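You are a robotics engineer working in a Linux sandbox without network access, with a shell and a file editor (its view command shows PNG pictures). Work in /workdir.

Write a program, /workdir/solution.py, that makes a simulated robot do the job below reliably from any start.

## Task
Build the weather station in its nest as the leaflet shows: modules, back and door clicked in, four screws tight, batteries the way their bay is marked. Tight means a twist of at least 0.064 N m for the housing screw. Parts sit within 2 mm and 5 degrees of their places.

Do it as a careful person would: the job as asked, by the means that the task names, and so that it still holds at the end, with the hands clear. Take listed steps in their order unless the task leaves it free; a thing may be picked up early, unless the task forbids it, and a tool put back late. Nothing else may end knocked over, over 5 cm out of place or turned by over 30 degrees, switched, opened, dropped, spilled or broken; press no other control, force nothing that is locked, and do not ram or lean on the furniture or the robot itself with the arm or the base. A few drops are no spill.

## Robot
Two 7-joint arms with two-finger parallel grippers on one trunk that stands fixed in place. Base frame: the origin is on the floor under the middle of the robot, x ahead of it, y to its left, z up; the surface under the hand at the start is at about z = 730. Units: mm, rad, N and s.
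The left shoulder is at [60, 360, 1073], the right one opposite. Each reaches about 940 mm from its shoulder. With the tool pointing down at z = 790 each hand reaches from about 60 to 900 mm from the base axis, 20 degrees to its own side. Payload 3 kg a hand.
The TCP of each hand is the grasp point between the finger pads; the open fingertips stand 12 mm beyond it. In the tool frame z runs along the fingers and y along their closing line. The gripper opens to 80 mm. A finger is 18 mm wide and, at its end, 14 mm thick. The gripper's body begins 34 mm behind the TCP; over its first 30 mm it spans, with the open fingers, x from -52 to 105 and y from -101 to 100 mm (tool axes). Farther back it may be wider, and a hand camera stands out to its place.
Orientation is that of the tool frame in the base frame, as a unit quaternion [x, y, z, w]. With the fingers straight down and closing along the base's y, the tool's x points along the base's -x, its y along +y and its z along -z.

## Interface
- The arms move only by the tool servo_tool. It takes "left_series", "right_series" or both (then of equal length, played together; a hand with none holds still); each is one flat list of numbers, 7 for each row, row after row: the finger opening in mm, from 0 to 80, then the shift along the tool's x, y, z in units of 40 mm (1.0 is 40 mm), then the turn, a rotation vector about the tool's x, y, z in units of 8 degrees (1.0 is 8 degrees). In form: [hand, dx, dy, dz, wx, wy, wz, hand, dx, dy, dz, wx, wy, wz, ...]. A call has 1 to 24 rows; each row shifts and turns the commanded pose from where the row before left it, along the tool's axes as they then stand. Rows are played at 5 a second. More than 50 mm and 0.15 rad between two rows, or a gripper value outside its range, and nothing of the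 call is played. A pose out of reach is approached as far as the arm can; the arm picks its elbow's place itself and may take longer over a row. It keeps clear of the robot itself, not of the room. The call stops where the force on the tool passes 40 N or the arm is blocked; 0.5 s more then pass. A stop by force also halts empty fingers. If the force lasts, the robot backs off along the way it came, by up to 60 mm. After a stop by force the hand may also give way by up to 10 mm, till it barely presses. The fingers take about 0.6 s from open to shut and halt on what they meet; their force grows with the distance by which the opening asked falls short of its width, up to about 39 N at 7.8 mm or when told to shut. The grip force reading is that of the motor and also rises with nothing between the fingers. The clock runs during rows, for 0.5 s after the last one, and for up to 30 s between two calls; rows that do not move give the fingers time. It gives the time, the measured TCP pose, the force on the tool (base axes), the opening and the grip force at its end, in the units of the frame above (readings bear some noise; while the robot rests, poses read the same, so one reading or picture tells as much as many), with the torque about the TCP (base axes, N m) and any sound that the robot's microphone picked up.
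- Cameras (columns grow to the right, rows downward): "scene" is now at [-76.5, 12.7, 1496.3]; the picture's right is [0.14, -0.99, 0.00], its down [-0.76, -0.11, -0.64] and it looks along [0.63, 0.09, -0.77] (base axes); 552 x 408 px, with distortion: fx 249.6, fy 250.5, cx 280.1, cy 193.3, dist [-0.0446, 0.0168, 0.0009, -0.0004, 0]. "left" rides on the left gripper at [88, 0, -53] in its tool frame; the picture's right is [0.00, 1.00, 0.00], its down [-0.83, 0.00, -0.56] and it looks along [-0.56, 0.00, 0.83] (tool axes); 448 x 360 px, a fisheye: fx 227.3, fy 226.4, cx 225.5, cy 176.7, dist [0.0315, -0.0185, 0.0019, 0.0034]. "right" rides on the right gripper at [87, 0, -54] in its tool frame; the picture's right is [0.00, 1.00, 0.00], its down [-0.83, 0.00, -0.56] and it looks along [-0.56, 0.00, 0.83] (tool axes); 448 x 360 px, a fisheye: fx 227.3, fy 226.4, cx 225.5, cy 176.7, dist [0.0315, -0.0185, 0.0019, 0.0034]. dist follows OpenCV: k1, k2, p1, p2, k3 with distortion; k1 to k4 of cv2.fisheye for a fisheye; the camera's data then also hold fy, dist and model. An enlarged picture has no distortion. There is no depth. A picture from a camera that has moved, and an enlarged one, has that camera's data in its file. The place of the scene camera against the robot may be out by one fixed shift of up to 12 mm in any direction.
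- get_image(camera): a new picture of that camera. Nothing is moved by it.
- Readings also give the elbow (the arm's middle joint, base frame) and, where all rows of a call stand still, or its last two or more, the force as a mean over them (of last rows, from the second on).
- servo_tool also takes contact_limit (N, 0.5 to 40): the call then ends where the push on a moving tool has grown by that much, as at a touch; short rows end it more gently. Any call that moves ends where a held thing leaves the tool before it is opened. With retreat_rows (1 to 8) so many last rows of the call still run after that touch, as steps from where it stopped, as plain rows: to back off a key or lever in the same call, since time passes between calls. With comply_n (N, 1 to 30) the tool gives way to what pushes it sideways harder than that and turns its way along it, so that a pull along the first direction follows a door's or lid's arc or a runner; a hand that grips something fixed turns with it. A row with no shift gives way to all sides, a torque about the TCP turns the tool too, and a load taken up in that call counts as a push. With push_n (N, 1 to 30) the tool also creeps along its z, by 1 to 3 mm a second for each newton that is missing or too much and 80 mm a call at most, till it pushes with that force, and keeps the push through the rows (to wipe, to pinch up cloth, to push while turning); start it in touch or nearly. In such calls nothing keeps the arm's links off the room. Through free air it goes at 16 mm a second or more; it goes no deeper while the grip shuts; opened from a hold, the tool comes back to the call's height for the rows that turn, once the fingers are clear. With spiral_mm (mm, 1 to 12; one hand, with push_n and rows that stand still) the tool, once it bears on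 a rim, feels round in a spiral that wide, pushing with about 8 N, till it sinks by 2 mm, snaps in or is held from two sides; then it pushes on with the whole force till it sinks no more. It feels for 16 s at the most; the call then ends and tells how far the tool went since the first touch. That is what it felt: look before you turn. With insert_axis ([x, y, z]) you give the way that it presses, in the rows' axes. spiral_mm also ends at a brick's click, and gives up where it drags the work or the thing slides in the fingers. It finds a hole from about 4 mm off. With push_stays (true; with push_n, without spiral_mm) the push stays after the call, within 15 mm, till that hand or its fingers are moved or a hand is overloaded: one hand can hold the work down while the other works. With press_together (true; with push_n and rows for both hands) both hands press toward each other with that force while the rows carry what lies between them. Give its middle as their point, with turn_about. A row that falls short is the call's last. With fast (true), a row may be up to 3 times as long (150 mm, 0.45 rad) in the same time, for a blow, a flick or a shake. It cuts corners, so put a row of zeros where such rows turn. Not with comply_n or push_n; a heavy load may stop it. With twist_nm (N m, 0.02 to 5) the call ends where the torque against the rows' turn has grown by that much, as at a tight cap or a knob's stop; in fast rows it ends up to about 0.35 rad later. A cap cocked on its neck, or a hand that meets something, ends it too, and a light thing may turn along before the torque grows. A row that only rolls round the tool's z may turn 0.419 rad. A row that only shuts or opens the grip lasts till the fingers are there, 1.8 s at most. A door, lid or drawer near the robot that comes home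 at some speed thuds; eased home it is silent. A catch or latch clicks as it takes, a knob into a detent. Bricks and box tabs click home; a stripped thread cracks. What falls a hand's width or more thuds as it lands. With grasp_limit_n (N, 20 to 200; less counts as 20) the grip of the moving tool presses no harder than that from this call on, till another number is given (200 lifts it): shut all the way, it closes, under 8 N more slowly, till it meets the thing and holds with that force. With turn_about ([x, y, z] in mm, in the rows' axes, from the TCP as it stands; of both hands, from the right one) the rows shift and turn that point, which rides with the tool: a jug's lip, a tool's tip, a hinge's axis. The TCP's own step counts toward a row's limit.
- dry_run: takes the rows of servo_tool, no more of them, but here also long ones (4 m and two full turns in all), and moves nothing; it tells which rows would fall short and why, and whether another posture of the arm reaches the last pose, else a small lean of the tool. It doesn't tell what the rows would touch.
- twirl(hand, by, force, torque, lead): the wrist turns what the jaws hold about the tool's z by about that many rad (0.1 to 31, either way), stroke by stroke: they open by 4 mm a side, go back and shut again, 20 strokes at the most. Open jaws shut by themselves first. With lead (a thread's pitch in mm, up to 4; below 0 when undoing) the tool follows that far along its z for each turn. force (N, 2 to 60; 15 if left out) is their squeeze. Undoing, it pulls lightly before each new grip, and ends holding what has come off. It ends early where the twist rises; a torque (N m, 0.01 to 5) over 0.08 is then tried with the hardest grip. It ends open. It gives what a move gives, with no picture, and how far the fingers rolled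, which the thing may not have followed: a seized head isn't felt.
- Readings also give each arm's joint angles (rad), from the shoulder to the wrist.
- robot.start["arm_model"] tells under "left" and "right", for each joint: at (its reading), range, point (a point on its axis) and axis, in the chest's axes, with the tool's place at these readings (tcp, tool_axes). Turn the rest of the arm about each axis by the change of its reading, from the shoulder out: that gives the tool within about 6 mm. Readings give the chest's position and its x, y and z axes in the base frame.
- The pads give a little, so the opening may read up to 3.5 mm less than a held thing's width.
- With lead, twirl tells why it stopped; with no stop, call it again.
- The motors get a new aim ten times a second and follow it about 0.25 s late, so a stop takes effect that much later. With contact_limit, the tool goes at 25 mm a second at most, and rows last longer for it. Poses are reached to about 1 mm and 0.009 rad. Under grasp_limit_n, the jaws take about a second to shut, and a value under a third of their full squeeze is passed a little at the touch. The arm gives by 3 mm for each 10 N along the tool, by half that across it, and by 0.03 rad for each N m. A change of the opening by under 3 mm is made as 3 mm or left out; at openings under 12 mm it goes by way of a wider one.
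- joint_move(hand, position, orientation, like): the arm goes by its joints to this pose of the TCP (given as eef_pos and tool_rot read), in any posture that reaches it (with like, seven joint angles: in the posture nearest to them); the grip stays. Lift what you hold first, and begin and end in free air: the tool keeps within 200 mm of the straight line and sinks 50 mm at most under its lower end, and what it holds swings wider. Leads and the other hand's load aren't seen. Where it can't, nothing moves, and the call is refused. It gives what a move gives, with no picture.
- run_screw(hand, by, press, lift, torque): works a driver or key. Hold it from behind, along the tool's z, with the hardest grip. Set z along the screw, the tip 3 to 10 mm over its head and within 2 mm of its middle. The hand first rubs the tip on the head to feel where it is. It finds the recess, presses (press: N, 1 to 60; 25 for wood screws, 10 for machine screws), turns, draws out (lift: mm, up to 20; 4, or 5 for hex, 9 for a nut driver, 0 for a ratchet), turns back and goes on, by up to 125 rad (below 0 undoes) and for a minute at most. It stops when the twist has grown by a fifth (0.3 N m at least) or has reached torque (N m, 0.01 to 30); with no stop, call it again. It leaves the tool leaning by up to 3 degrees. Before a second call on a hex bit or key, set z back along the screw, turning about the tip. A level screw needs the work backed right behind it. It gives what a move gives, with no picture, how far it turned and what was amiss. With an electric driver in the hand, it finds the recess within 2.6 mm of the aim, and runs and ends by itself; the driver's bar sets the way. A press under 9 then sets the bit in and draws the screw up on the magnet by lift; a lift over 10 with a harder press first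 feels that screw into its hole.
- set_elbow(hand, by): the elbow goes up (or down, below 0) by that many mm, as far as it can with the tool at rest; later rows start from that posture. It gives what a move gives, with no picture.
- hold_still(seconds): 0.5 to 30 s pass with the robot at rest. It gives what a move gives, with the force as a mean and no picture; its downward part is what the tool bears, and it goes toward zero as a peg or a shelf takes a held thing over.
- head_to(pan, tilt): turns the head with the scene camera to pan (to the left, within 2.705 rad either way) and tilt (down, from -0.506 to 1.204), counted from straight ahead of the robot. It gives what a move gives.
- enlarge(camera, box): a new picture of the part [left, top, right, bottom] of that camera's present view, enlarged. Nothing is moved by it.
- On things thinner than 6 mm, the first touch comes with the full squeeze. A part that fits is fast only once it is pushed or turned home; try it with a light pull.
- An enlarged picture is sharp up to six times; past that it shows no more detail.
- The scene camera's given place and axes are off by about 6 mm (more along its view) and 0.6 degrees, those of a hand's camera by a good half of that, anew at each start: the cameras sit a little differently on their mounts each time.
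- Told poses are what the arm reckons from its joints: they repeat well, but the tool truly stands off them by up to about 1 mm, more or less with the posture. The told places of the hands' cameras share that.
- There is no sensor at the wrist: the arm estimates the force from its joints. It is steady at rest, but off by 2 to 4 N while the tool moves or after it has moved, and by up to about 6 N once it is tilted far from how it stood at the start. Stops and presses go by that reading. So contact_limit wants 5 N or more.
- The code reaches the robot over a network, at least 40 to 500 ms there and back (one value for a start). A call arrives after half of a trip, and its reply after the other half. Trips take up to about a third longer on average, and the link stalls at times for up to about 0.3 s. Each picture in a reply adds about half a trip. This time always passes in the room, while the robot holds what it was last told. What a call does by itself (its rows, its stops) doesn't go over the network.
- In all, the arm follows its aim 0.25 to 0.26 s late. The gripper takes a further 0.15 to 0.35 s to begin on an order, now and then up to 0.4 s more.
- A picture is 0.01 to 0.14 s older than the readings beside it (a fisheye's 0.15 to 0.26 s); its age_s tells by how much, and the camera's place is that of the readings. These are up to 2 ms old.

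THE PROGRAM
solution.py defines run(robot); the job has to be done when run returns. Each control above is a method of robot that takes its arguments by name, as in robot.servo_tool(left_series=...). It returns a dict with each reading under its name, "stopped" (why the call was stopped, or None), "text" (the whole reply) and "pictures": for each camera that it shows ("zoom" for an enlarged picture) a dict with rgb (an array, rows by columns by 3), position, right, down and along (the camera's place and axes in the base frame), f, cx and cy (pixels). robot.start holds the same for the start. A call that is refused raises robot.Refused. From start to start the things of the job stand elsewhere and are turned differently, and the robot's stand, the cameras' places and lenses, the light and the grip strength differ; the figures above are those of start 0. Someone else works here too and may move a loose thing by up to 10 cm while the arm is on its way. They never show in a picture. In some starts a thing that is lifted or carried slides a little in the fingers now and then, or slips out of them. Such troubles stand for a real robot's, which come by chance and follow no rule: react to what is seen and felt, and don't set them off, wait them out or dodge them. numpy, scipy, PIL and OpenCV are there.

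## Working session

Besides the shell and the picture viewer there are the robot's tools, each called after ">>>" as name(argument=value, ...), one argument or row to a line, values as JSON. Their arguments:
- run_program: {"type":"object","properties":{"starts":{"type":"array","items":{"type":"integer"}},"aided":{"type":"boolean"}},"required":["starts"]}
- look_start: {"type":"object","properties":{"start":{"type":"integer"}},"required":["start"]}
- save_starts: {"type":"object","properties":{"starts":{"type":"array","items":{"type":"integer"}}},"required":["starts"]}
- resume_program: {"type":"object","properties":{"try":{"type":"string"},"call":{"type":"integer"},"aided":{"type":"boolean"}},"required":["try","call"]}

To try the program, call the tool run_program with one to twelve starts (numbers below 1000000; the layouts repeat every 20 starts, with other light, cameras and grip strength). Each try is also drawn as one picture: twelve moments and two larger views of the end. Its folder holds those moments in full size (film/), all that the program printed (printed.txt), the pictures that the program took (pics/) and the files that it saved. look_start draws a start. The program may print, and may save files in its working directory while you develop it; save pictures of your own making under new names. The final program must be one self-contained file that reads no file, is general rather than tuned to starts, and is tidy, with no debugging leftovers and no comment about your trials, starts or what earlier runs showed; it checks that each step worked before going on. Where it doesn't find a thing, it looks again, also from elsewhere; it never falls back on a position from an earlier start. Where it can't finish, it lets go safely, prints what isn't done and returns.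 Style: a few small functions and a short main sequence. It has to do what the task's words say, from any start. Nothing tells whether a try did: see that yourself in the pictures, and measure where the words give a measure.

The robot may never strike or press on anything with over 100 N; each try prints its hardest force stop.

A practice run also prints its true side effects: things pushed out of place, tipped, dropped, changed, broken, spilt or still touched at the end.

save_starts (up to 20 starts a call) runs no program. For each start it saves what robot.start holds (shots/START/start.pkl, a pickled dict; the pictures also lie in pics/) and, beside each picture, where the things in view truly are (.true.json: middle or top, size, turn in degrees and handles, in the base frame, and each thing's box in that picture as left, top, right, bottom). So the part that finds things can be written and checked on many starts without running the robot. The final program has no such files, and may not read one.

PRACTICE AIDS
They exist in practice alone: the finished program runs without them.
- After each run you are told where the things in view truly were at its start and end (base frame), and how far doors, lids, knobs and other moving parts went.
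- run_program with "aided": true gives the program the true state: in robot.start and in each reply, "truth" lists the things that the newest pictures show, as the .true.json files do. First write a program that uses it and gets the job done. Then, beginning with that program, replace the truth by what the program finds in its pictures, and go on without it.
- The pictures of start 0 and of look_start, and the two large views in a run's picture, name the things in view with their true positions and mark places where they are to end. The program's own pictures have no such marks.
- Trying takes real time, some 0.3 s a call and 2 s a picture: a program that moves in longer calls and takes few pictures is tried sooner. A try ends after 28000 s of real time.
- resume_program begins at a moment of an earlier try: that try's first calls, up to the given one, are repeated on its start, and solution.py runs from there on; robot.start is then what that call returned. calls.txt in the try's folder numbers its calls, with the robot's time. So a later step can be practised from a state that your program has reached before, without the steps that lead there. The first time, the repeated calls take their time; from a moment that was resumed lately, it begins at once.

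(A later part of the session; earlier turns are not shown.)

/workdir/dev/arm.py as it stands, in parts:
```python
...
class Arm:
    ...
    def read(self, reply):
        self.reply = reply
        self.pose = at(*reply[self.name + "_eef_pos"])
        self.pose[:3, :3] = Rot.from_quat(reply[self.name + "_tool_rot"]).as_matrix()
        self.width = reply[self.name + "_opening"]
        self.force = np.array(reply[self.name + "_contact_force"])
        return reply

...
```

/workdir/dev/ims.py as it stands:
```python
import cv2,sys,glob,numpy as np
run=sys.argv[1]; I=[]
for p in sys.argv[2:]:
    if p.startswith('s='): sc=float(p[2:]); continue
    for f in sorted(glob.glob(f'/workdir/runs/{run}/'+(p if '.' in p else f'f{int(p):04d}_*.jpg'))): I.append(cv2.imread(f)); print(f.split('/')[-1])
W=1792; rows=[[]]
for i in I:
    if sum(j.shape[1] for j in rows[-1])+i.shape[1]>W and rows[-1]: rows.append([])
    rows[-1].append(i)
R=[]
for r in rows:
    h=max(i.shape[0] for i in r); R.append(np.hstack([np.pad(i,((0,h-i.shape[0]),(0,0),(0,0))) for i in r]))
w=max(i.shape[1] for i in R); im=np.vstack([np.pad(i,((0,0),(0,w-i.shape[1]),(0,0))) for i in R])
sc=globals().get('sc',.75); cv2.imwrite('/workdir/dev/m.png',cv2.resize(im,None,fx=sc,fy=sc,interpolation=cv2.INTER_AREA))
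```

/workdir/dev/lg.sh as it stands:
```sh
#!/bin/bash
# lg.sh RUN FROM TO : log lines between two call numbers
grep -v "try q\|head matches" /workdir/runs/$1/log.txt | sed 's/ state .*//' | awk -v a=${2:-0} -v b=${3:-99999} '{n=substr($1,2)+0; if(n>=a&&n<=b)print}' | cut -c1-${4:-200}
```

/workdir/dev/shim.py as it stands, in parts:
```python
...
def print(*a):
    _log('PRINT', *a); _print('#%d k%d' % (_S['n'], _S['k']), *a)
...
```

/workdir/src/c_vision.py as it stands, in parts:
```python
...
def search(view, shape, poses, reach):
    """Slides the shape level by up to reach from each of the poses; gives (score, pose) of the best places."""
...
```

```bash
cd /workdir && dev/lg.sh 051_start200 600 770 230 | grep -v "^#[0-9]* [0-9]*s  *hand matches" | head -70
```

```text
#603 764s   fit take BACK q0.92 moved [-0.5 -0.5 -0.1] [-0.3  0.5 -0. ] [667.9 354.3 737.6] lean[-0.2  0. ] yaw-0.0 TRUE d=[-0.1 -0.6 -0.4] yaw-90.0 tilt0
#615 779s   lower left left 0.6 err [ 0.2 -0.   0.6] [-0.2  0.3  0.3] [668.1 364.3 760.1] lean[-0.2  0.3] yaw-90 F [-1.7, -0.5, 1.1]
#616 781s   gripped left back fit w 71.0 slip [0.1 0.  0.3] [ 0. -0.  0.]
#618 782s   fit check_load BACK q0.93 moved [ 0.8 -0.1 -0.5] [-0.2  0.1  0.3]
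#618 782s     slip [ 0.9 -0.1 -0.2] [-0.2  0.1  0.3] w 71.0 TRUE d=[-0.5 -0.4  0.1] yaw-90.0 tilt0
#620 786s   fit check_load BACK q0.93 moved [ 0.  -0.   0.1] [-0.1  0.   0. ]
#620 786s     slip [ 0.9 -0.1 -0.2] [-0.3  0.1  0.3] w 71.0 TRUE d=[-0.2 -0.6 -0.2] yaw-75.0 tilt0
#628 795s   lower left left 3.1 err [ 0.7 -0.6  3.4] [-0.4 -0.2 -0.1] [569.8  83.8 781.4] lean[-0.6  0.1] yaw-90 F [0.2, 0.3, 4.9]
#638 808s   lower left left 2.5 err [ 0.4 -0.6  2.9] [-0.1  0.1 -0. ] [569.3  94.7 795. ] lean[-0.1  0.1] yaw-90 F [-0.8, 0.8, 1.8]
#639 810s     servo_tool left 8 [569.4, 94.6, 794.6] F [-2.7, 1.8, 7.8] 
#640 812s     servo_tool left 14 [569.4, 94.7, 794.3] F [-1.9, 0.8, 14.0] 
#641 813s     servo_tool left 20 [569.4, 94.6, 794.5] F [-1.8, 2.0, 20.5] 
#642 815s     servo_tool left 25 [569.5, 94.4, 794.3] F [-2.7, 2.8, 24.9] 
#643 817s     servo_tool left 30 [569.5, 94.2, 794.3] F [-1.8, 2.0, 29.1] 
#644 819s     servo_tool left 30 [569.5, 94.3, 794.3] F [-1.9, 0.4, 30.8] 
#658 837s   fit locate FRONT q0.17 moved [ 1.6 -0.2  2.2] [-0.2 -0.   1.3] [570.5  75.  747.4] lean[-0.3 -0.1] yaw1.3 TRUE d=[ 1.5 -0.9  3.8] yaw-90.0 tilt0
#658 837s PRINT Trying again: the station is not where it was.
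#658 837s MOUNT 7 back
#668 852s   identify left BACK s1.00 q0.83 [568.9  72.3 759.2] lean[-1.3 -0.3] yaw0.5 TRUE d=[-0.1 -0.4  0.2] yaw-89.0 tilt1
#676 863s   fit locate FRONT q0.16 moved [ 1.8 -0.2  2.4] [-0.2 -0.1  1.3] [570.7  75.  747.6] lean[-0.2 -0.1] yaw1.3 TRUE d=[ 1.7 -0.9  4.1] yaw-90.0 tilt0
#676 863s PRINT Trying again: the station is not where it was.
#676 863s MOUNT 7 back
#686 879s   identify left BACK s0.13 q0.84 [569.   72.4 759.2] lean[-1.2 -0.2] yaw0.5 TRUE d=[-0.1 -0.3  0.2] yaw-89.0 tilt1
#694 890s   fit locate FRONT q0.16 moved [ 1.6 -0.2  2.7] [-0.4 -0.1  1.3] [570.6  74.9 747.9] lean[-0.4 -0.1] yaw1.3 TRUE d=[ 1.6 -0.9  4.4] yaw-90.0 tilt0
#694 890s PRINT Trying again: the station is not where it was.
#694 890s MOUNT 7 back
#704 905s   identify left BACK s0.17 q0.22 [573.9  75.2 740.7] lean[ 2.9 -1.2] yaw0.9 TRUE d=[  4.7   1.6 -18.3] yaw-89.0 tilt1
#725 933s   identify left BACK s0.20 q0.19 [576.8  74.4 737.1] lean[ 2.5 -2.8] yaw1.4 TRUE d=[  7.2   0.9 -21.9] yaw-89.0 tilt1
#735 951s   identify left BACK s0.22 q0.21 [573.   74.6 740.9] lean[ 0.  -0.7] yaw-1.0 TRUE d=[  3.8   1.6 -18.1] yaw-89.0 tilt1
#738 962s     servo_tool left  [657.1, 789.7, 856.5] F [0.1, -0.8, 3.0] stops so far: 1, the hardest at 131 N | stopped in row 6 (left hand): the force on the tool passed its limit at 131 N (the readings are from after the stop); 
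#738 962s PRINT Trying again: the left hand was stopped: stopped in row 6 (left hand): the force on the tool passed its limit at 131 N (the readings are from after the stop); the commanded pose is now the measured one.
#738 962s MOUNT 7 back
#759 987s   identify left BACK s0.13 q0.84 [568.8  72.5 759.1] lean[-1.3 -0.3] yaw0.4 TRUE d=[-0.2 -0.2  0.1] yaw-89.0 tilt1
#767 1000s   fit locate FRONT q0.15 moved [ 1.6 -0.   2.8] [-0.4 -0.1  1.3] [570.6  75.1 748. ] lean[-0.4 -0.1] yaw1.3 TRUE d=[ 1.5 -0.7  4.5] yaw-90.0 tilt0
#767 1000s PRINT Trying again: the station is not where it was.
#767 1000s MOUNT 7 back
```

```bash
cd /workdir && sed -n '733,740p' runs/051_start200/calls.txt | cut -c1-200; python3 dev/ims.py 051_start200 658 668 735; ls runs/051_start200/film
```

```text
733 949.1 s enlarge
734 951.1 s servo_tool
735 951.2 s enlarge
736 958.3 s servo_tool
737 958.5 s enlarge
738 962.2 s servo_tool
739 966.1 s servo_tool
740 966.2 s enlarge
f0658_locate_FRONT.jpg
f0668_identify_BACK.jpg
f0735_identify_BACK.jpg
00_0s.png
01_35s.png
02_88s.png
03_129s.png
04_188s.png
05_263s.png
06_409s.png
07_562s.png
08_693s.png
09_813s.png
10_1004s.png
11_1127s.png
```

View /workdir/dev/m.png

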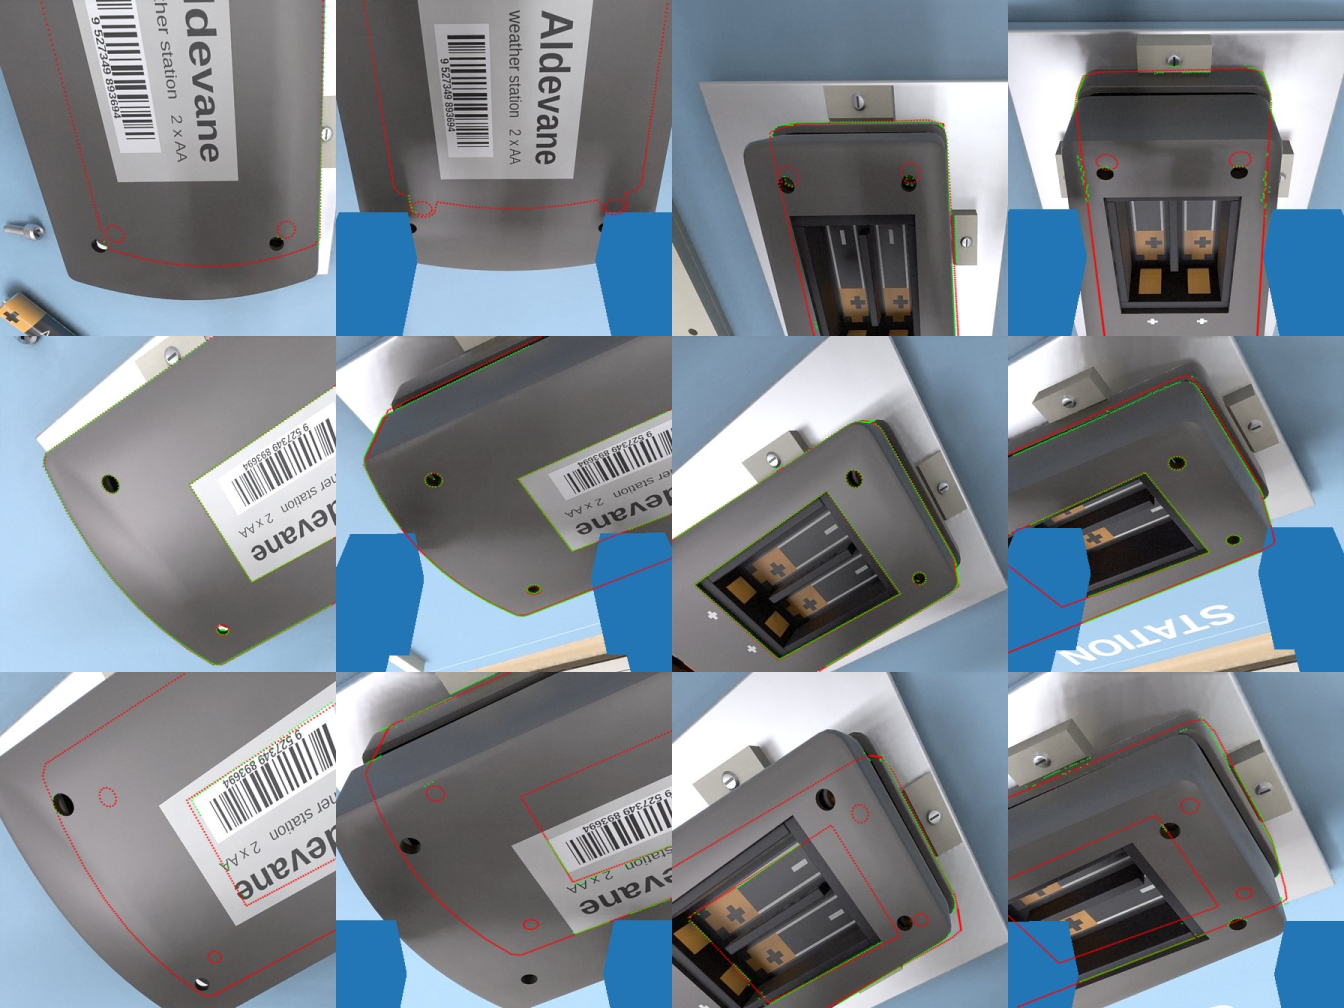

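View /workdir/runs/051_start200/film.png

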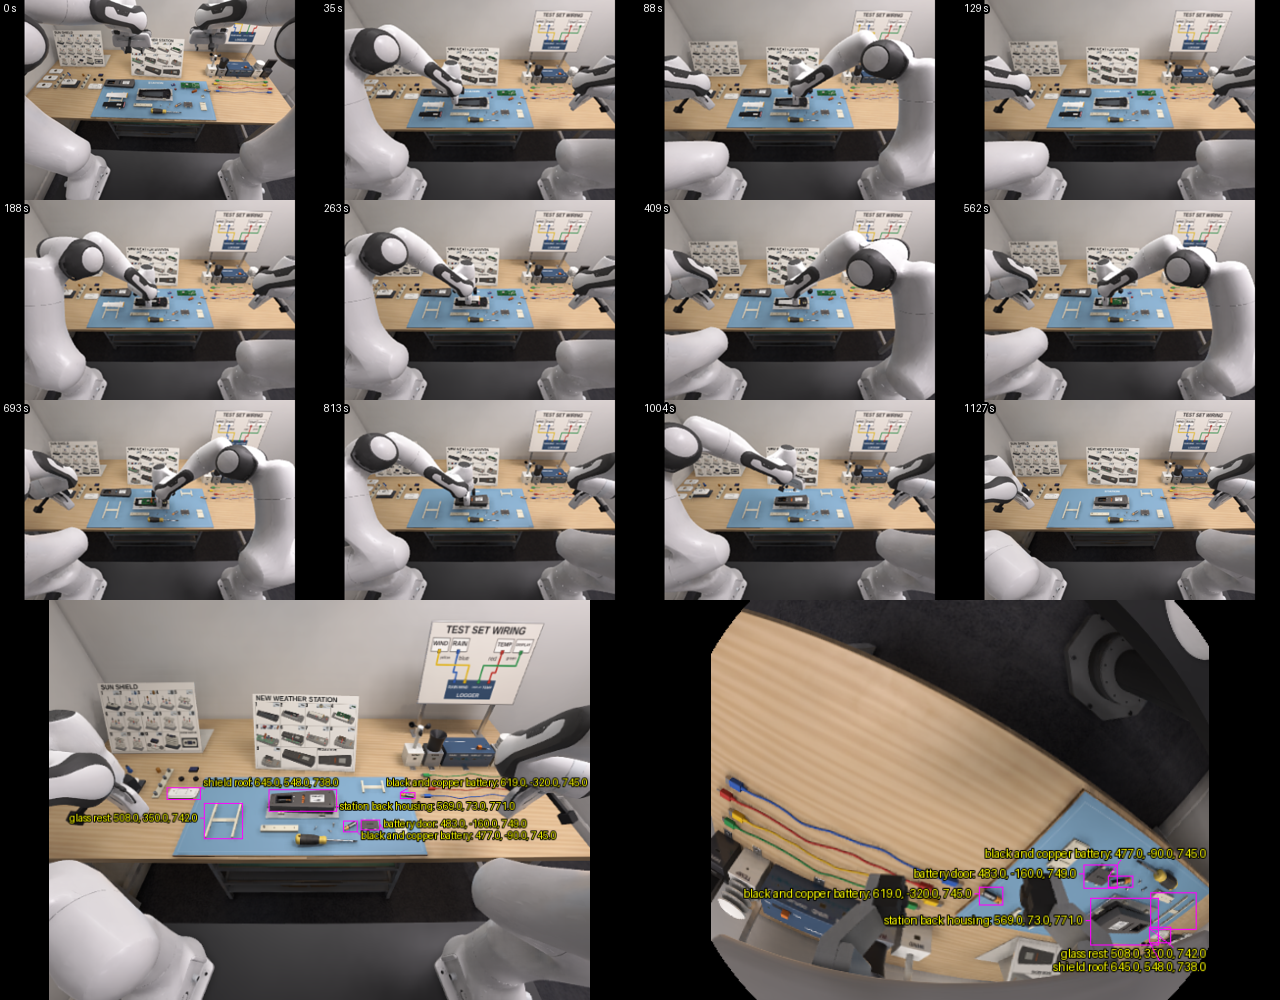

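```bash
cd /workdir && for s in 200 201 202 208; do echo == $s; grep -v "try q\|matches" runs/051_start$s/log.txt | sed 's/ state .*//' | awk '/MOUNT 7/{c++} c==1' | grep -v "identify\|gripped\|fit check\|TAKE\|MOUNT\|fit take\|PRINT" | cut -c1-175; done
```

```text
== 200
#594 753s   fit locate FRONT q0.79 moved [-0.4  0.2 -0.5] [-0.  -0.   0.1] [568.9  75.3 745.2] lean[-0. -0.] yaw0.0 TRUE d=[-0.1 -0.7  1.6] yaw-90.0 tilt0
#615 779s   lower left left 0.6 err [ 0.2 -0.   0.6] [-0.2  0.3  0.3] [668.1 364.3 760.1] lean[-0.2  0.3] yaw-90 F [-1.7, -0.5, 1.1]
#618 782s     slip [ 0.9 -0.1 -0.2] [-0.2  0.1  0.3] w 71.0 TRUE d=[-0.5 -0.4  0.1] yaw-90.0 tilt0
#620 786s     slip [ 0.9 -0.1 -0.2] [-0.3  0.1  0.3] w 71.0 TRUE d=[-0.2 -0.6 -0.2] yaw-75.0 tilt0
#628 795s   lower left left 3.1 err [ 0.7 -0.6  3.4] [-0.4 -0.2 -0.1] [569.8  83.8 781.4] lean[-0.6  0.1] yaw-90 F [0.2, 0.3, 4.9]
#638 808s   lower left left 2.5 err [ 0.4 -0.6  2.9] [-0.1  0.1 -0. ] [569.3  94.7 795. ] lean[-0.1  0.1] yaw-90 F [-0.8, 0.8, 1.8]
#639 810s     servo_tool left 8 [569.4, 94.6, 794.6] F [-2.7, 1.8, 7.8] 
#640 812s     servo_tool left 14 [569.4, 94.7, 794.3] F [-1.9, 0.8, 14.0] 
#641 813s     servo_tool left 20 [569.4, 94.6, 794.5] F [-1.8, 2.0, 20.5] 
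#642 815s     servo_tool left 25 [569.5, 94.4, 794.3] F [-2.7, 2.8, 24.9] 
#643 817s     servo_tool left 30 [569.5, 94.2, 794.3] F [-1.8, 2.0, 29.1] 
#644 819s     servo_tool left 30 [569.5, 94.3, 794.3] F [-1.9, 0.4, 30.8] 
#658 837s   fit locate FRONT q0.17 moved [ 1.6 -0.2  2.2] [-0.2 -0.   1.3] [570.5  75.  747.4] lean[-0.3 -0.1] yaw1.3 TRUE d=[ 1.5 -0.9  3.8] yaw-90.0 tilt0
== 201
#646 806s   fit locate FRONT q0.81 moved [-0.7  0.3 -0.3] [0.1 0.  0.1] [618.5  74.5 744.7] lean[-0.1 -0.1] yaw0.1 TRUE d=[-0.5 -0.4  1.1] yaw-90.0 tilt0
#667 830s   lower left left -0.4 err [-0.  -0.9 -0.4] [-0.3 -0.   0.3] [717.9 364.3 758.9] lean[-0.3 -0. ] yaw-90 F [-0.5, -1.4, -1.1]
#670 833s     slip [ 0.9  0.1 -0.2] [-0.1  0.4  0.4] w 71.1 TRUE d=[-0.4  0.1 -0.6] yaw-90.0 tilt0
#672 837s     slip [ 0.9  0.1 -0.2] [-0.1  0.5  0.3] w 71.1 TRUE d=[-0.2  0.4 -1.1] yaw-75.0 tilt0
#679 844s   lower left left 0.9 err [-0.3  0.1  0.9] [ 0.2  0.  -0. ] [618.1  83.8 778.4] lean[-0.3 -0. ] yaw-90 F [-0.1, -2.0, 1.6]
#689 856s   lower left left 1.6 err [0.2 0.3 1.7] [0.3 0.  0.2] [618.6  94.9 793.4] lean[ 0.2 -0.1] yaw-90 F [-0.8, -1.6, 0.5]
#690 858s     servo_tool left 8 [618.8, 94.8, 793.9] F [-3.0, 0.2, 7.1] 
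#691 860s     servo_tool left 14 [618.9, 94.7, 793.6] F [-3.1, 1.5, 15.2] 
#692 862s     servo_tool left 20 [618.5, 95.2, 792.7] F [-3.9, 3.5, 18.6] heard: snap
#703 874s   fit locate FRONT q0.15 moved [1.2 0.7 0.8] [-0.2 -0.1  0.9] [619.8  75.1 745.5] lean[-0.3 -0.2] yaw1.0 TRUE d=[1.7 0.2 2. ] yaw-90.0 tilt0
== 202
#716 903s   fit locate FRONT q0.79 moved [-0.9  0.2 -0.7] [0.3 0.1 0.1] [518.8  24.  745.1] lean[-0.1 -0.1] yaw0.1 
#739 933s   lower left left 0.1 err [ 0.  -0.3  0.1] [-0.1 -0.4 -0.3] [661.1 333.1 757.7] lean[-0.1 -0.4] yaw8 F [-0.1, -1.1, 0.1]
#742 936s     slip [ 0.3 -0.3  0.2] [-0.1  2.3 -0.3] w 71.1 TRUE d=[ 0.5  0.1 -0. ] yaw8.0 tilt2
#744 940s     slip [ 0.3 -0.3  0.2] [-0.2  2.3 -0.2] w 71.1 TRUE d=[-0.7 -0.3 -0. ] yaw-74.0 tilt0
#752 949s   lower left left 1.4 err [-0.  -0.3  1.4] [ 0.   0.2 -0. ] [519.1  33.9 779.7] lean[-2.3  0.4] yaw-90 F [-2.3, -2.1, 2.1]
#762 960s   lower left left 1.6 err [-0.1  0.5  1.6] [-0.2  0.2  0.1] [518.6  44.5 793.7] lean[-0.3  0.2] yaw-90 F [-1.4, -0.3, 0.3]
#763 962s     servo_tool left 8 [518.7, 44.2, 793.6] F [-1.0, 0.3, 6.6] stops so far: 2, the hardest at 40 N
#764 964s     servo_tool left 14 [518.8, 44.3, 793.3] F [-2.3, 0.0, 13.5] stops so far: 2, the hardest at 40 N
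#765 966s     servo_tool left 20 [518.3, 44.3, 792.4] F [-3.5, 2.2, 19.8] heard: snap | stops so far: 2, the hardest at 40 N
#776 978s   fit locate FRONT q0.16 moved [2.  0.  1.5] [0.2 0.  0.8] [520.8  24.  746.6] lean[ 0.1 -0. ] yaw0.9 
== 208
#726 1110s   fit locate FRONT q0.75 moved [-0.1 -0.7 -0.4] [ 0.1 -0.  -0. ] [668.2 -73.9 745.1] lean[ 0.  -0.1] yaw0.3 TRUE d=[0.2 0.1 1.5] yaw-90.0 tilt0
#747 1140s   lower left left -0.1 err [-1.   0.2 -0.1] [0.1 0.1 0.3] [767.  215.4 759.7] lean[0.1 0.1] yaw-90 F [-2.6, 1.5, 1.1]
#750 1144s     slip [ 0.3 -0.1 -0.3] [ 0.  -0.1  0.1] w 71.0 TRUE d=[-0.5  0.7  0.4] yaw-90.0 tilt0
#752 1147s     slip [ 0.3 -0.  -0.2] [ 0.  -0.   0.1] w 71.0 TRUE d=[-0.1  0.2  0.1] yaw-75.0 tilt0
#760 1158s   lower left left 1.4 err [-0.4 -0.3  1.5] [ 0.1  0.1 -0. ] [667.7 -64.5 779.3] lean[0.2 0. ] yaw-90 F [-1.2, 2.2, 0.8]
#770 1172s   lower left left 1.5 err [ 0.3 -0.1  1.6] [ 0.2 -0.1  0.1] [668.3 -54.  793.7] lean[ 0.2 -0.2] yaw-90 F [-2.8, 3.2, 1.0]
#771 1174s     servo_tool left 8 [668.2, -53.9, 793.3] F [-2.3, 2.3, 7.6] 
#772 1176s     servo_tool left 14 [668.7, -54.0, 793.1] F [-4.0, 3.9, 14.1] 
#773 1178s     servo_tool left 20 [668.5, -53.9, 792.1] F [-3.3, 4.3, 19.5] heard: snap
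#784 1192s   fit locate FRONT q0.17 moved [-1.2 -0.4  0.4] [-0.   0.  -0.8] [667.  -74.4 745.4] lean[ 0.  -0.1] yaw-0.6 TRUE d=[-1.1  0.7  1.9] yaw-90.0 tilt0
```

```bash
cd /workdir && for s in 204 213; do echo == $s; grep -v "try q\|matches" runs/051_start$s/log.txt | sed 's/ state .*//' | awk '/MOUNT 5/{c++} c>=1' | cut -c1-215; done
```

```text
== 204
#400 471s MOUNT 5 radio module
#417 489s   identify right RADIO s0.18 q0.97 [798.4  -1.  738.5] lean[0.2 0.5] yaw65.3 TRUE d=[-0.5  0.   0.5] yaw-24.0 tilt0
#419 495s  TAKE radio module fit left pitch -10 placer None twist 46 stretch 709
#424 502s   fit take RADIO q0.99 moved [ 0.3  0.1 -0.4] [-0.  -0.3  0.3] [798.8  -0.9 738.1] lean[0.1 0.2] yaw65.5 TRUE d=[-0.2  0.1  0.1] yaw-24.0 tilt0
#433 513s   lower left left 0.5 err [ 0.2 -0.3  0.5] [ 0.4 -0.2 -0.1] [797.1  -0.3 756.9] lean[-3.8 -9.3] yaw-25 F [0.3, 2.1, -0.2]
#434 514s   gripped left radio module fit w 29.3 slip [0.6 0.  1.9] [ 0.  10.3  0. ]
#436 516s   fit check_load RADIO q0.88 moved [0.2 0.1 0.4] [ 0.1 -0.2 -0.2]
#436 516s     slip [0.8 0.1 2.3] [ 0.2 10.1 -0.2] w 29.3 TRUE d=[ 0.2  0.3 -0.2] yaw-24.0 tilt0
#437 518s     servo_tool left  [716.7, -149.9, 812.3] F [0.7, 2.2, -0.3] left hand out of reach, approached as far as the arm can: row 7 (row 7: the arm is stretched; short by 12.0 mm and 0.035 rad)
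#438 519s     servo_tool left  [714.4, -152.2, 812.6] F [-0.3, -0.9, -0.1] left hand out of reach, approached as far as the arm can: row 1 (row 1: the arm is stretched; short by 27.0 mm and 0.087 rad)
#439 520s     servo_tool left  [712.1, -155.1, 813.0] F [0.8, 0.4, -2.1] left hand out of reach, approached as far as the arm can: row 1 (row 1: the arm is stretched; short by 27.0 mm and 0.087 rad)
#439 520s PRINT Trying again: the left hand fell short of its aim.
#443 532s     servo_tool left  [636.8, -232.2, 829.2] F [-0.3, 0.8, -1.1] left hand out of reach, approached as far as the arm can: row 19 (row 19: the arm is stretched; short by 12.0 mm and 0.017 rad)
#445 533s     servo_tool left  [636.9, -232.1, 829.2] F [-0.6, -1.3, 0.8] left hand out of reach, approached as far as the arm can: row 1 (row 1: the arm is stretched; short by 33.0 mm and 0.035 rad)
#446 534s     servo_tool left  [636.2, -233.3, 829.2] F [0.9, -0.2, -0.6] left hand out of reach, approached as far as the arm can: row 1 (row 1: the arm is stretched; short by 32.0 mm and 0.035 rad)
#446 534s PRINT Trying again: the left hand fell short of its aim.
#450 544s     servo_tool left  [549.8, 19.4, 868.6] F [2.4, -0.2, -0.5] heard: thud | stopped in row 13 (left hand): the held thing left the tool; the commanded pose is now the measured one
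#450 544s PRINT Trying again: the left hand was stopped: stopped in row 13 (left hand): the held thing left the tool; the commanded pose is now the measured one.
#451 546s MOUNT 5 radio module
#494 620s PRINT Stopped, because no radio module is to be found. Not done: the inner parts and the back; the screws; the batteries and the door.
#495 625s PRINT real 632 s, cpu 36 s, sim 625 s
== 213
#411 496s MOUNT 5 radio module
#428 514s   identify right RADIO s0.31 q0.97 [ 518.  -295.1  735.2] lean[15.3  0.4] yaw-139.7 TRUE d=[-1.   0.1 -0.1] yaw132.0 tilt17
#430 518s  TAKE radio module fit right pitch 0 placer None twist 77 stretch 391
#435 526s   fit take RADIO q0.82 moved [ 0.1 -0.3  0.5] [ 0.9 -0.4  0.4] [ 518.2 -295.3  735.7] lean[16.2  0.1] yaw-139.3 TRUE d=[-0.8 -0.2  0.4] yaw132.0 tilt17
#446 538s   lower right left 0.1 err [-0.2 -0.1  0.1] [-0.   0.3 -0.4] [ 517.9 -296.8  752.6] lean[-0.   0.3] yaw130 F [1.0, -0.2, 0.9]
#447 540s   gripped right radio module fit w 29.4 slip [0.1 0.  0. ] [  0.  -12.2   0. ]
#448 541s     servo_tool right  [518.6, -296.9, 811.7] F [0.2, 0.4, -1.1] stopped in row 4 (right hand): the held thing left the tool; the commanded pose is now the measured one
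#448 541s PRINT Trying again: the right hand was stopped: stopped in row 4 (right hand): the held thing left the tool; the commanded pose is now the measured one.
#449 542s MOUNT 5 radio module
#455 552s   identify right RADIO s0.12 q0.29 [ 626.2 -341.2  726.7] lean[-7.5 -5.5] yaw-92.9 TRUE d=[ 73.5 -35.3  -2.4] yaw-149.0 tilt171
#472 570s   identify right RADIO s0.15 q0.37 [ 623.8 -339.3  731.3] lean[-0.7 17.9] yaw-92.4 TRUE d=[ 74.  -34.2   2. ] yaw-149.0 tilt171
#476 574s   identify right RADIO s0.11 q0.36 [ 742.3 -371.3  728. ] lean[ 3.7 12.2] yaw-89.4 TRUE d=[191.7 -66.8  -1.2] yaw-149.0 tilt171
#492 608s   identify right RADIO s0.11 q0.30 [422.  -30.9 737. ] lean[1.  4.5] yaw-90.7 TRUE d=[-129.5  274.     8. ] yaw-149.0 tilt171
#498 617s   identify right RADIO s0.12 q0.16 [ 650.6 -106.1  736.9] lean[ -3.1 -14. ] yaw-5.3 TRUE d=[ 96.9 199.3   7.6] yaw-149.0 tilt171
#512 644s   identify right RADIO s0.14 q0.36 [ 625.2 -340.1  730.7] lean[-3.2 10.3] yaw-93.4 TRUE d=[ 74.4 -34.7   1.5] yaw-149.0 tilt171
#517 655s PRINT Stopped, because no radio module is to be found. Not done: the inner parts and the back; the screws; the batteries and the door.
#518 659s PRINT real 668 s, cpu 42 s, sim 659 s
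```

```bash
cd /workdir && grep -l "left the tool" runs/*/log.txt runs/*/printed.txt 2>/dev/null; echo; for r in runs/04[4-9]* runs/051*; do [ -f $r/log.txt ] && python3 - $r <<'E'
import sys,re,numpy as np
L=open(sys.argv[1]+'/log.txt').read().split('\n'); out=[]; n=0; prev=None
for l in L:
    if 'gripped' in l: n+=1; prev=None
    m=re.search(r'fit check_load (\w+) q([\d.]+) moved \[([^\]]*)\] \[([^\]]*)\]',l)
    if m:
        d=np.array(m[3].split(),float); r=np.array(m[4].split(),float)
        if abs(d).max()>1.3 or abs(r).max()>3.5: out.append('%s %s q%s %s %s'%(l.split()[0],m[1],m[2],d,r))
print(sys.argv[1],n,'grips',*out,sep='\n    ' if out else ' ')
E
done
```

```text
runs/044_start0/log.txt
runs/051_start204/log.txt
runs/051_start213/log.txt
runs/009_start0/printed.txt
runs/010_start0/printed.txt
runs/044_start0/printed.txt
runs/051_start204/printed.txt
runs/051_start213/printed.txt

runs/044_start0 2 grips
runs/044_start4 0 grips
runs/045_start0 0 grips
runs/045_start13 0 grips
runs/045_start21 0 grips
runs/045_start4 0 grips
runs/045_start6 0 grips
runs/045_start8 0 grips
runs/046_start0
    3
    grips
    #198 BACKLIGHT q0.67 [-0.   0.3 -2. ] [-0.   1.7  0.4]
runs/046_start13
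    14
    grips
    #410 KEYS q0.93 [-0.6  0.1 -0.7] [ 0.1 -5.5  0.1]
    #560 RADIO q0.71 [-0.1 -0.2 -0.3] [-0.  -7.9 -0.1]
    #673 RADIO q0.62 [-0.2 -0.2  0.4] [-0.1 -5.5 -0. ]
    #675 RADIO q0.82 [-0.3 -0.1 -0.3] [-0. -4. -0.]
    #730 RADIO q0.62 [-0.1 -0.2  1. ] [-0.1 -4.   0.1]
    #732 RADIO q0.79 [-0.3 -0.1 -0.6] [-0.1 -5.1  0.1]
    #787 RADIO q0.61 [-0.1 -0.2  0.5] [-0.  -3.8 -0.1]
    #789 RADIO q0.75 [-0.3 -0.1 -0.2] [-0.  -3.6 -0.1]
    #844 RADIO q0.62 [-0.1 -0.2  0.5] [-0.1 -4.7 -0. ]
    #901 RADIO q0.69 [-0.  -0.2 -0.2] [-0.  -9.  -0.1]
runs/046_start4
    6
    grips
    #534 KEYS q0.95 [-0.5  0.4 -0.2] [ 0.2 -4.3  0. ]
runs/046_start8
    7
    grips
    #132 GLASS q0.77 [ 0.8 -0.1 -1.8] [-0.   1.2 -0. ]
    #198 BACKLIGHT q0.84 [ 0.4  0.2 -1.5] [0.  1.2 0.4]
    #441 KEYS q0.92 [-0.4 -0.4 -0.2] [-0.2 -4.1  0. ]
runs/051_start200
    8
    grips
    #265 SPEAKER q0.93 [0.2 0.1 3.3] [-0.2 -0.1  0. ]
runs/051_start201 10 grips
runs/051_start202 11 grips
runs/051_start204 6 grips
runs/051_start208 12 grips
runs/051_start213 6 grips
```

```bash
cd /workdir && python3 dev/ims.py 051_start204 424 436 && cp dev/m.png dev/m1.png && python3 dev/ims.py 051_start213 435 && python3 -c "
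import cv2,numpy as np
a,b=cv2.imread('dev/m1.png'),cv2.imread('dev/m.png'); w=max(a.shape[1],b.shape[1])
cv2.imwrite('dev/m.png',np.vstack([np.pad(i,((0,0),(0,w-i.shape[1]),(0,0))) for i in (a,b)]))"
```

```text
f0424_take_RADIO.jpg
f0436_check_load_RADIO.jpg
f0435_take_RADIO.jpg
```

View /workdir/dev/m.png

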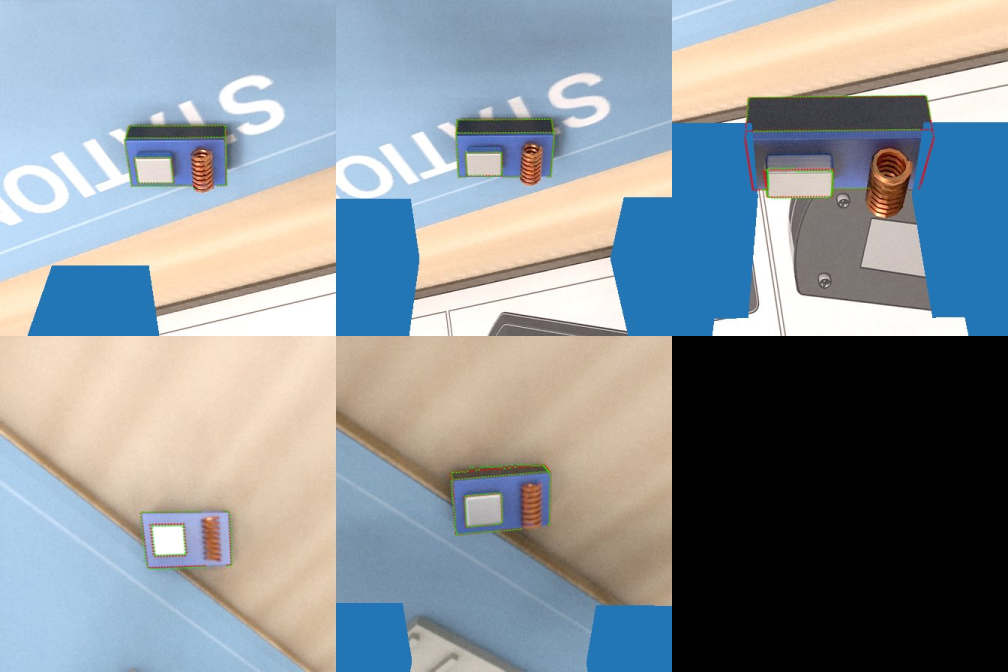

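```bash
cd /workdir && grep -B6 "left the tool" runs/044_start0/log.txt | cut -c1-220 | head -12; grep -B3 -A1 "left the tool" runs/009_start0/printed.txt runs/010_start0/printed.txt | cut -c1-260; dev/lg.sh 051_start200 255 300 200; grep -h "    slip" runs/051_start*/log.txt | awk '{print}' | sed 's/TRUE.*//' | cut -c1-90 | awk 'NR%1==0' | wc -l
```

```text
#127 176s   lower left left 3.8 err [ 0.2 -0.5  4.1] [-0.  -0.1  0.1] [567.7  83.7 771.4] lean[ 0.4 -0.1] yaw-91 F [-1.0, 0.9, 4.6]
#133 183s   lower left left 3.8 err [0.2 0.  4.2] [-0.  -0.1  0.1] [568.8  84.9 771.5] lean[ 0.4 -0.1] yaw-91 F [-1.7, 1.7, 3.8]
#139 191s   lower left left 3.7 err [ 0.4 -0.4  4. ] [-0.2 -0.1 -0.3] [568.2  85.8 771.3] lean[ 0.2 -0.1] yaw-91 F [-2.0, 1.6, 3.6]
#145 198s   lower left left 3.9 err [ 0.6 -0.3  4.2] [-0.3  0.   0.2] [566.9  85.9 771.5] lean[ 0.2 -0. ] yaw-90 F [-0.6, 1.6, 3.1]
#151 205s   lower left left 3.9 err [-0.6 -0.3  3.9] [-0.2  0.3  0.3] [565.   84.6 771.2] lean[0.2 0.2] yaw-90 F [-1.1, 1.0, 4.3]
#157 212s   lower left left 3.8 err [ 0.2 -0.3  4.2] [ 0.1 -0.1 -0.1] [566.5  83.3 771.5] lean[ 0.5 -0.2] yaw-91 F [-2.5, 0.5, 5.1]
#160 216s     servo_tool left  [567.4, 84.2, 772.7] F [-1.3, 2.2, 0.7] left joints allow a turn about the tool's z of: [3.142, -3.84] | stopped in row 2 (left hand): the held thing left the tool; the commanded pose is no
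#160 216s PRINT Trying again: the left hand was stopped: stopped in row 2 (left hand): the held thing left the tool; the commanded pose is now the measured one.
runs/009_start0/printed.txt-                                                                                                                           ~~~~~~^^^^^^^^^^^^^^^^^^^^^^^^
runs/009_start0/printed.txt-  File "solution.py", line 107, in move
runs/009_start0/printed.txt-    raise Trouble(self.reply["stopped"])
runs/009_start0/printed.txt:<run_path>.Trouble: stopped in row 2 (right hand): the held thing left the tool; the commanded pose is now the measured one
--
runs/010_start0/printed.txt-    ~~~~~~^^^^^^^^^^^^^^^^^^^^^^^^^^^^^^^^^^^^^^^
runs/010_start0/printed.txt-  File "solution.py", line 107, in move
runs/010_start0/printed.txt-    raise Trouble(self.reply["stopped"])
runs/010_start0/printed.txt:<run_path>.Trouble: stopped in row 11 (right hand): the held thing left the tool; the commanded pose is now the measured one
#256 330s   fit check_load SPEAKER q0.93 moved [-0.   0.1  0.1] [-0.1  0.   0. ]
#256 330s     slip [ 0.   0.3 -0.7] [-0.   0.5 -0. ] w 13.5 TRUE d=[-0.4 -0.3  0.2] yaw-156.0 tilt1
#262 337s   lower right left 8.5 err [ 0.2 -0.2  8.6] [-0.   0.4 -0.1] [568.7 -21.6 776.8] lean[-0. -0.] yaw-0 F [2.1, -0.4, -0.1]
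#265 340s   fit check_load SPEAKER q0.93 moved [0.2 0.1 3.3] [-0.2 -0.1  0. ]
#265 340s     slip [0.3 0.4 2.6] [-0.3  0.4  0. ] w 13.5 TRUE d=[-0.7 -0.3  0.4] yaw-156.0 tilt1
#272 348s   lower right left 5.3 err [0.4 0.2 5.3] [ 0.1 -0.   0. ] [569.1 -21.3 776.8] lean[-0.1 -0.3] yaw0 F [0.7, -0.3, 0.1]
#275 351s   fit check_load SPEAKER q0.90 moved [-0.1  0.1 -0. ] [-0.2 -0.1 -0. ]
#275 351s     slip [0.2 0.4 2.5] [-0.5  0.3 -0. ] w 13.5 TRUE d=[-0.2 -0.8  0.7] yaw-155.0 tilt2
#282 360s   lower right left 5.1 err [ 0.1 -0.6  5.1] [0.1 0.1 0. ] [569.4 -22.1 776.6] lean[-0.3 -0.2] yaw0 F [0.5, 0.7, -0.2]
#285 362s   fit check_load SPEAKER q0.90 moved [-0.1  0.  -0. ] [-0.2 -1.   0. ]
#285 362s     slip [0.2 0.4 2.5] [-0.7 -0.7  0. ] w 13.5 TRUE d=[-0.2 -0.3  0.5] yaw-156.0 tilt2
#293 372s   lower right left 1.4 err [ 0.2 -0.5  1.5] [-0.  -0.1 -0.1] [569.1 -21.2 773. ] lean[-0.7  0.7] yaw-0 F [0.8, -4.2, 3.7]
#300 380s   fit locate FRONT q0.79 moved [ 0.3  0.5 -0.3] [ 0.  -0.1  0. ] [568.9  75.3 745.1] lean[ 0.1 -0. ] yaw-0.0 TRUE d=[-0.1 -0.7  1.6] yaw-90.0 tilt0
#300 380s   fit is_seated SPEAKER q0.75 moved [ 0.3 -0.4  0.3] [-0.7 -0.1 -0.3] [569.2 -21.1 749.2] lean[-0.7 -0.1] yaw-0.3 TRUE d=[ 0.2 -1.1 -0.3] yaw-171.0 tilt0
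#300 380s   SEATED True
#300 380s MOUNT 3 main board
96
```

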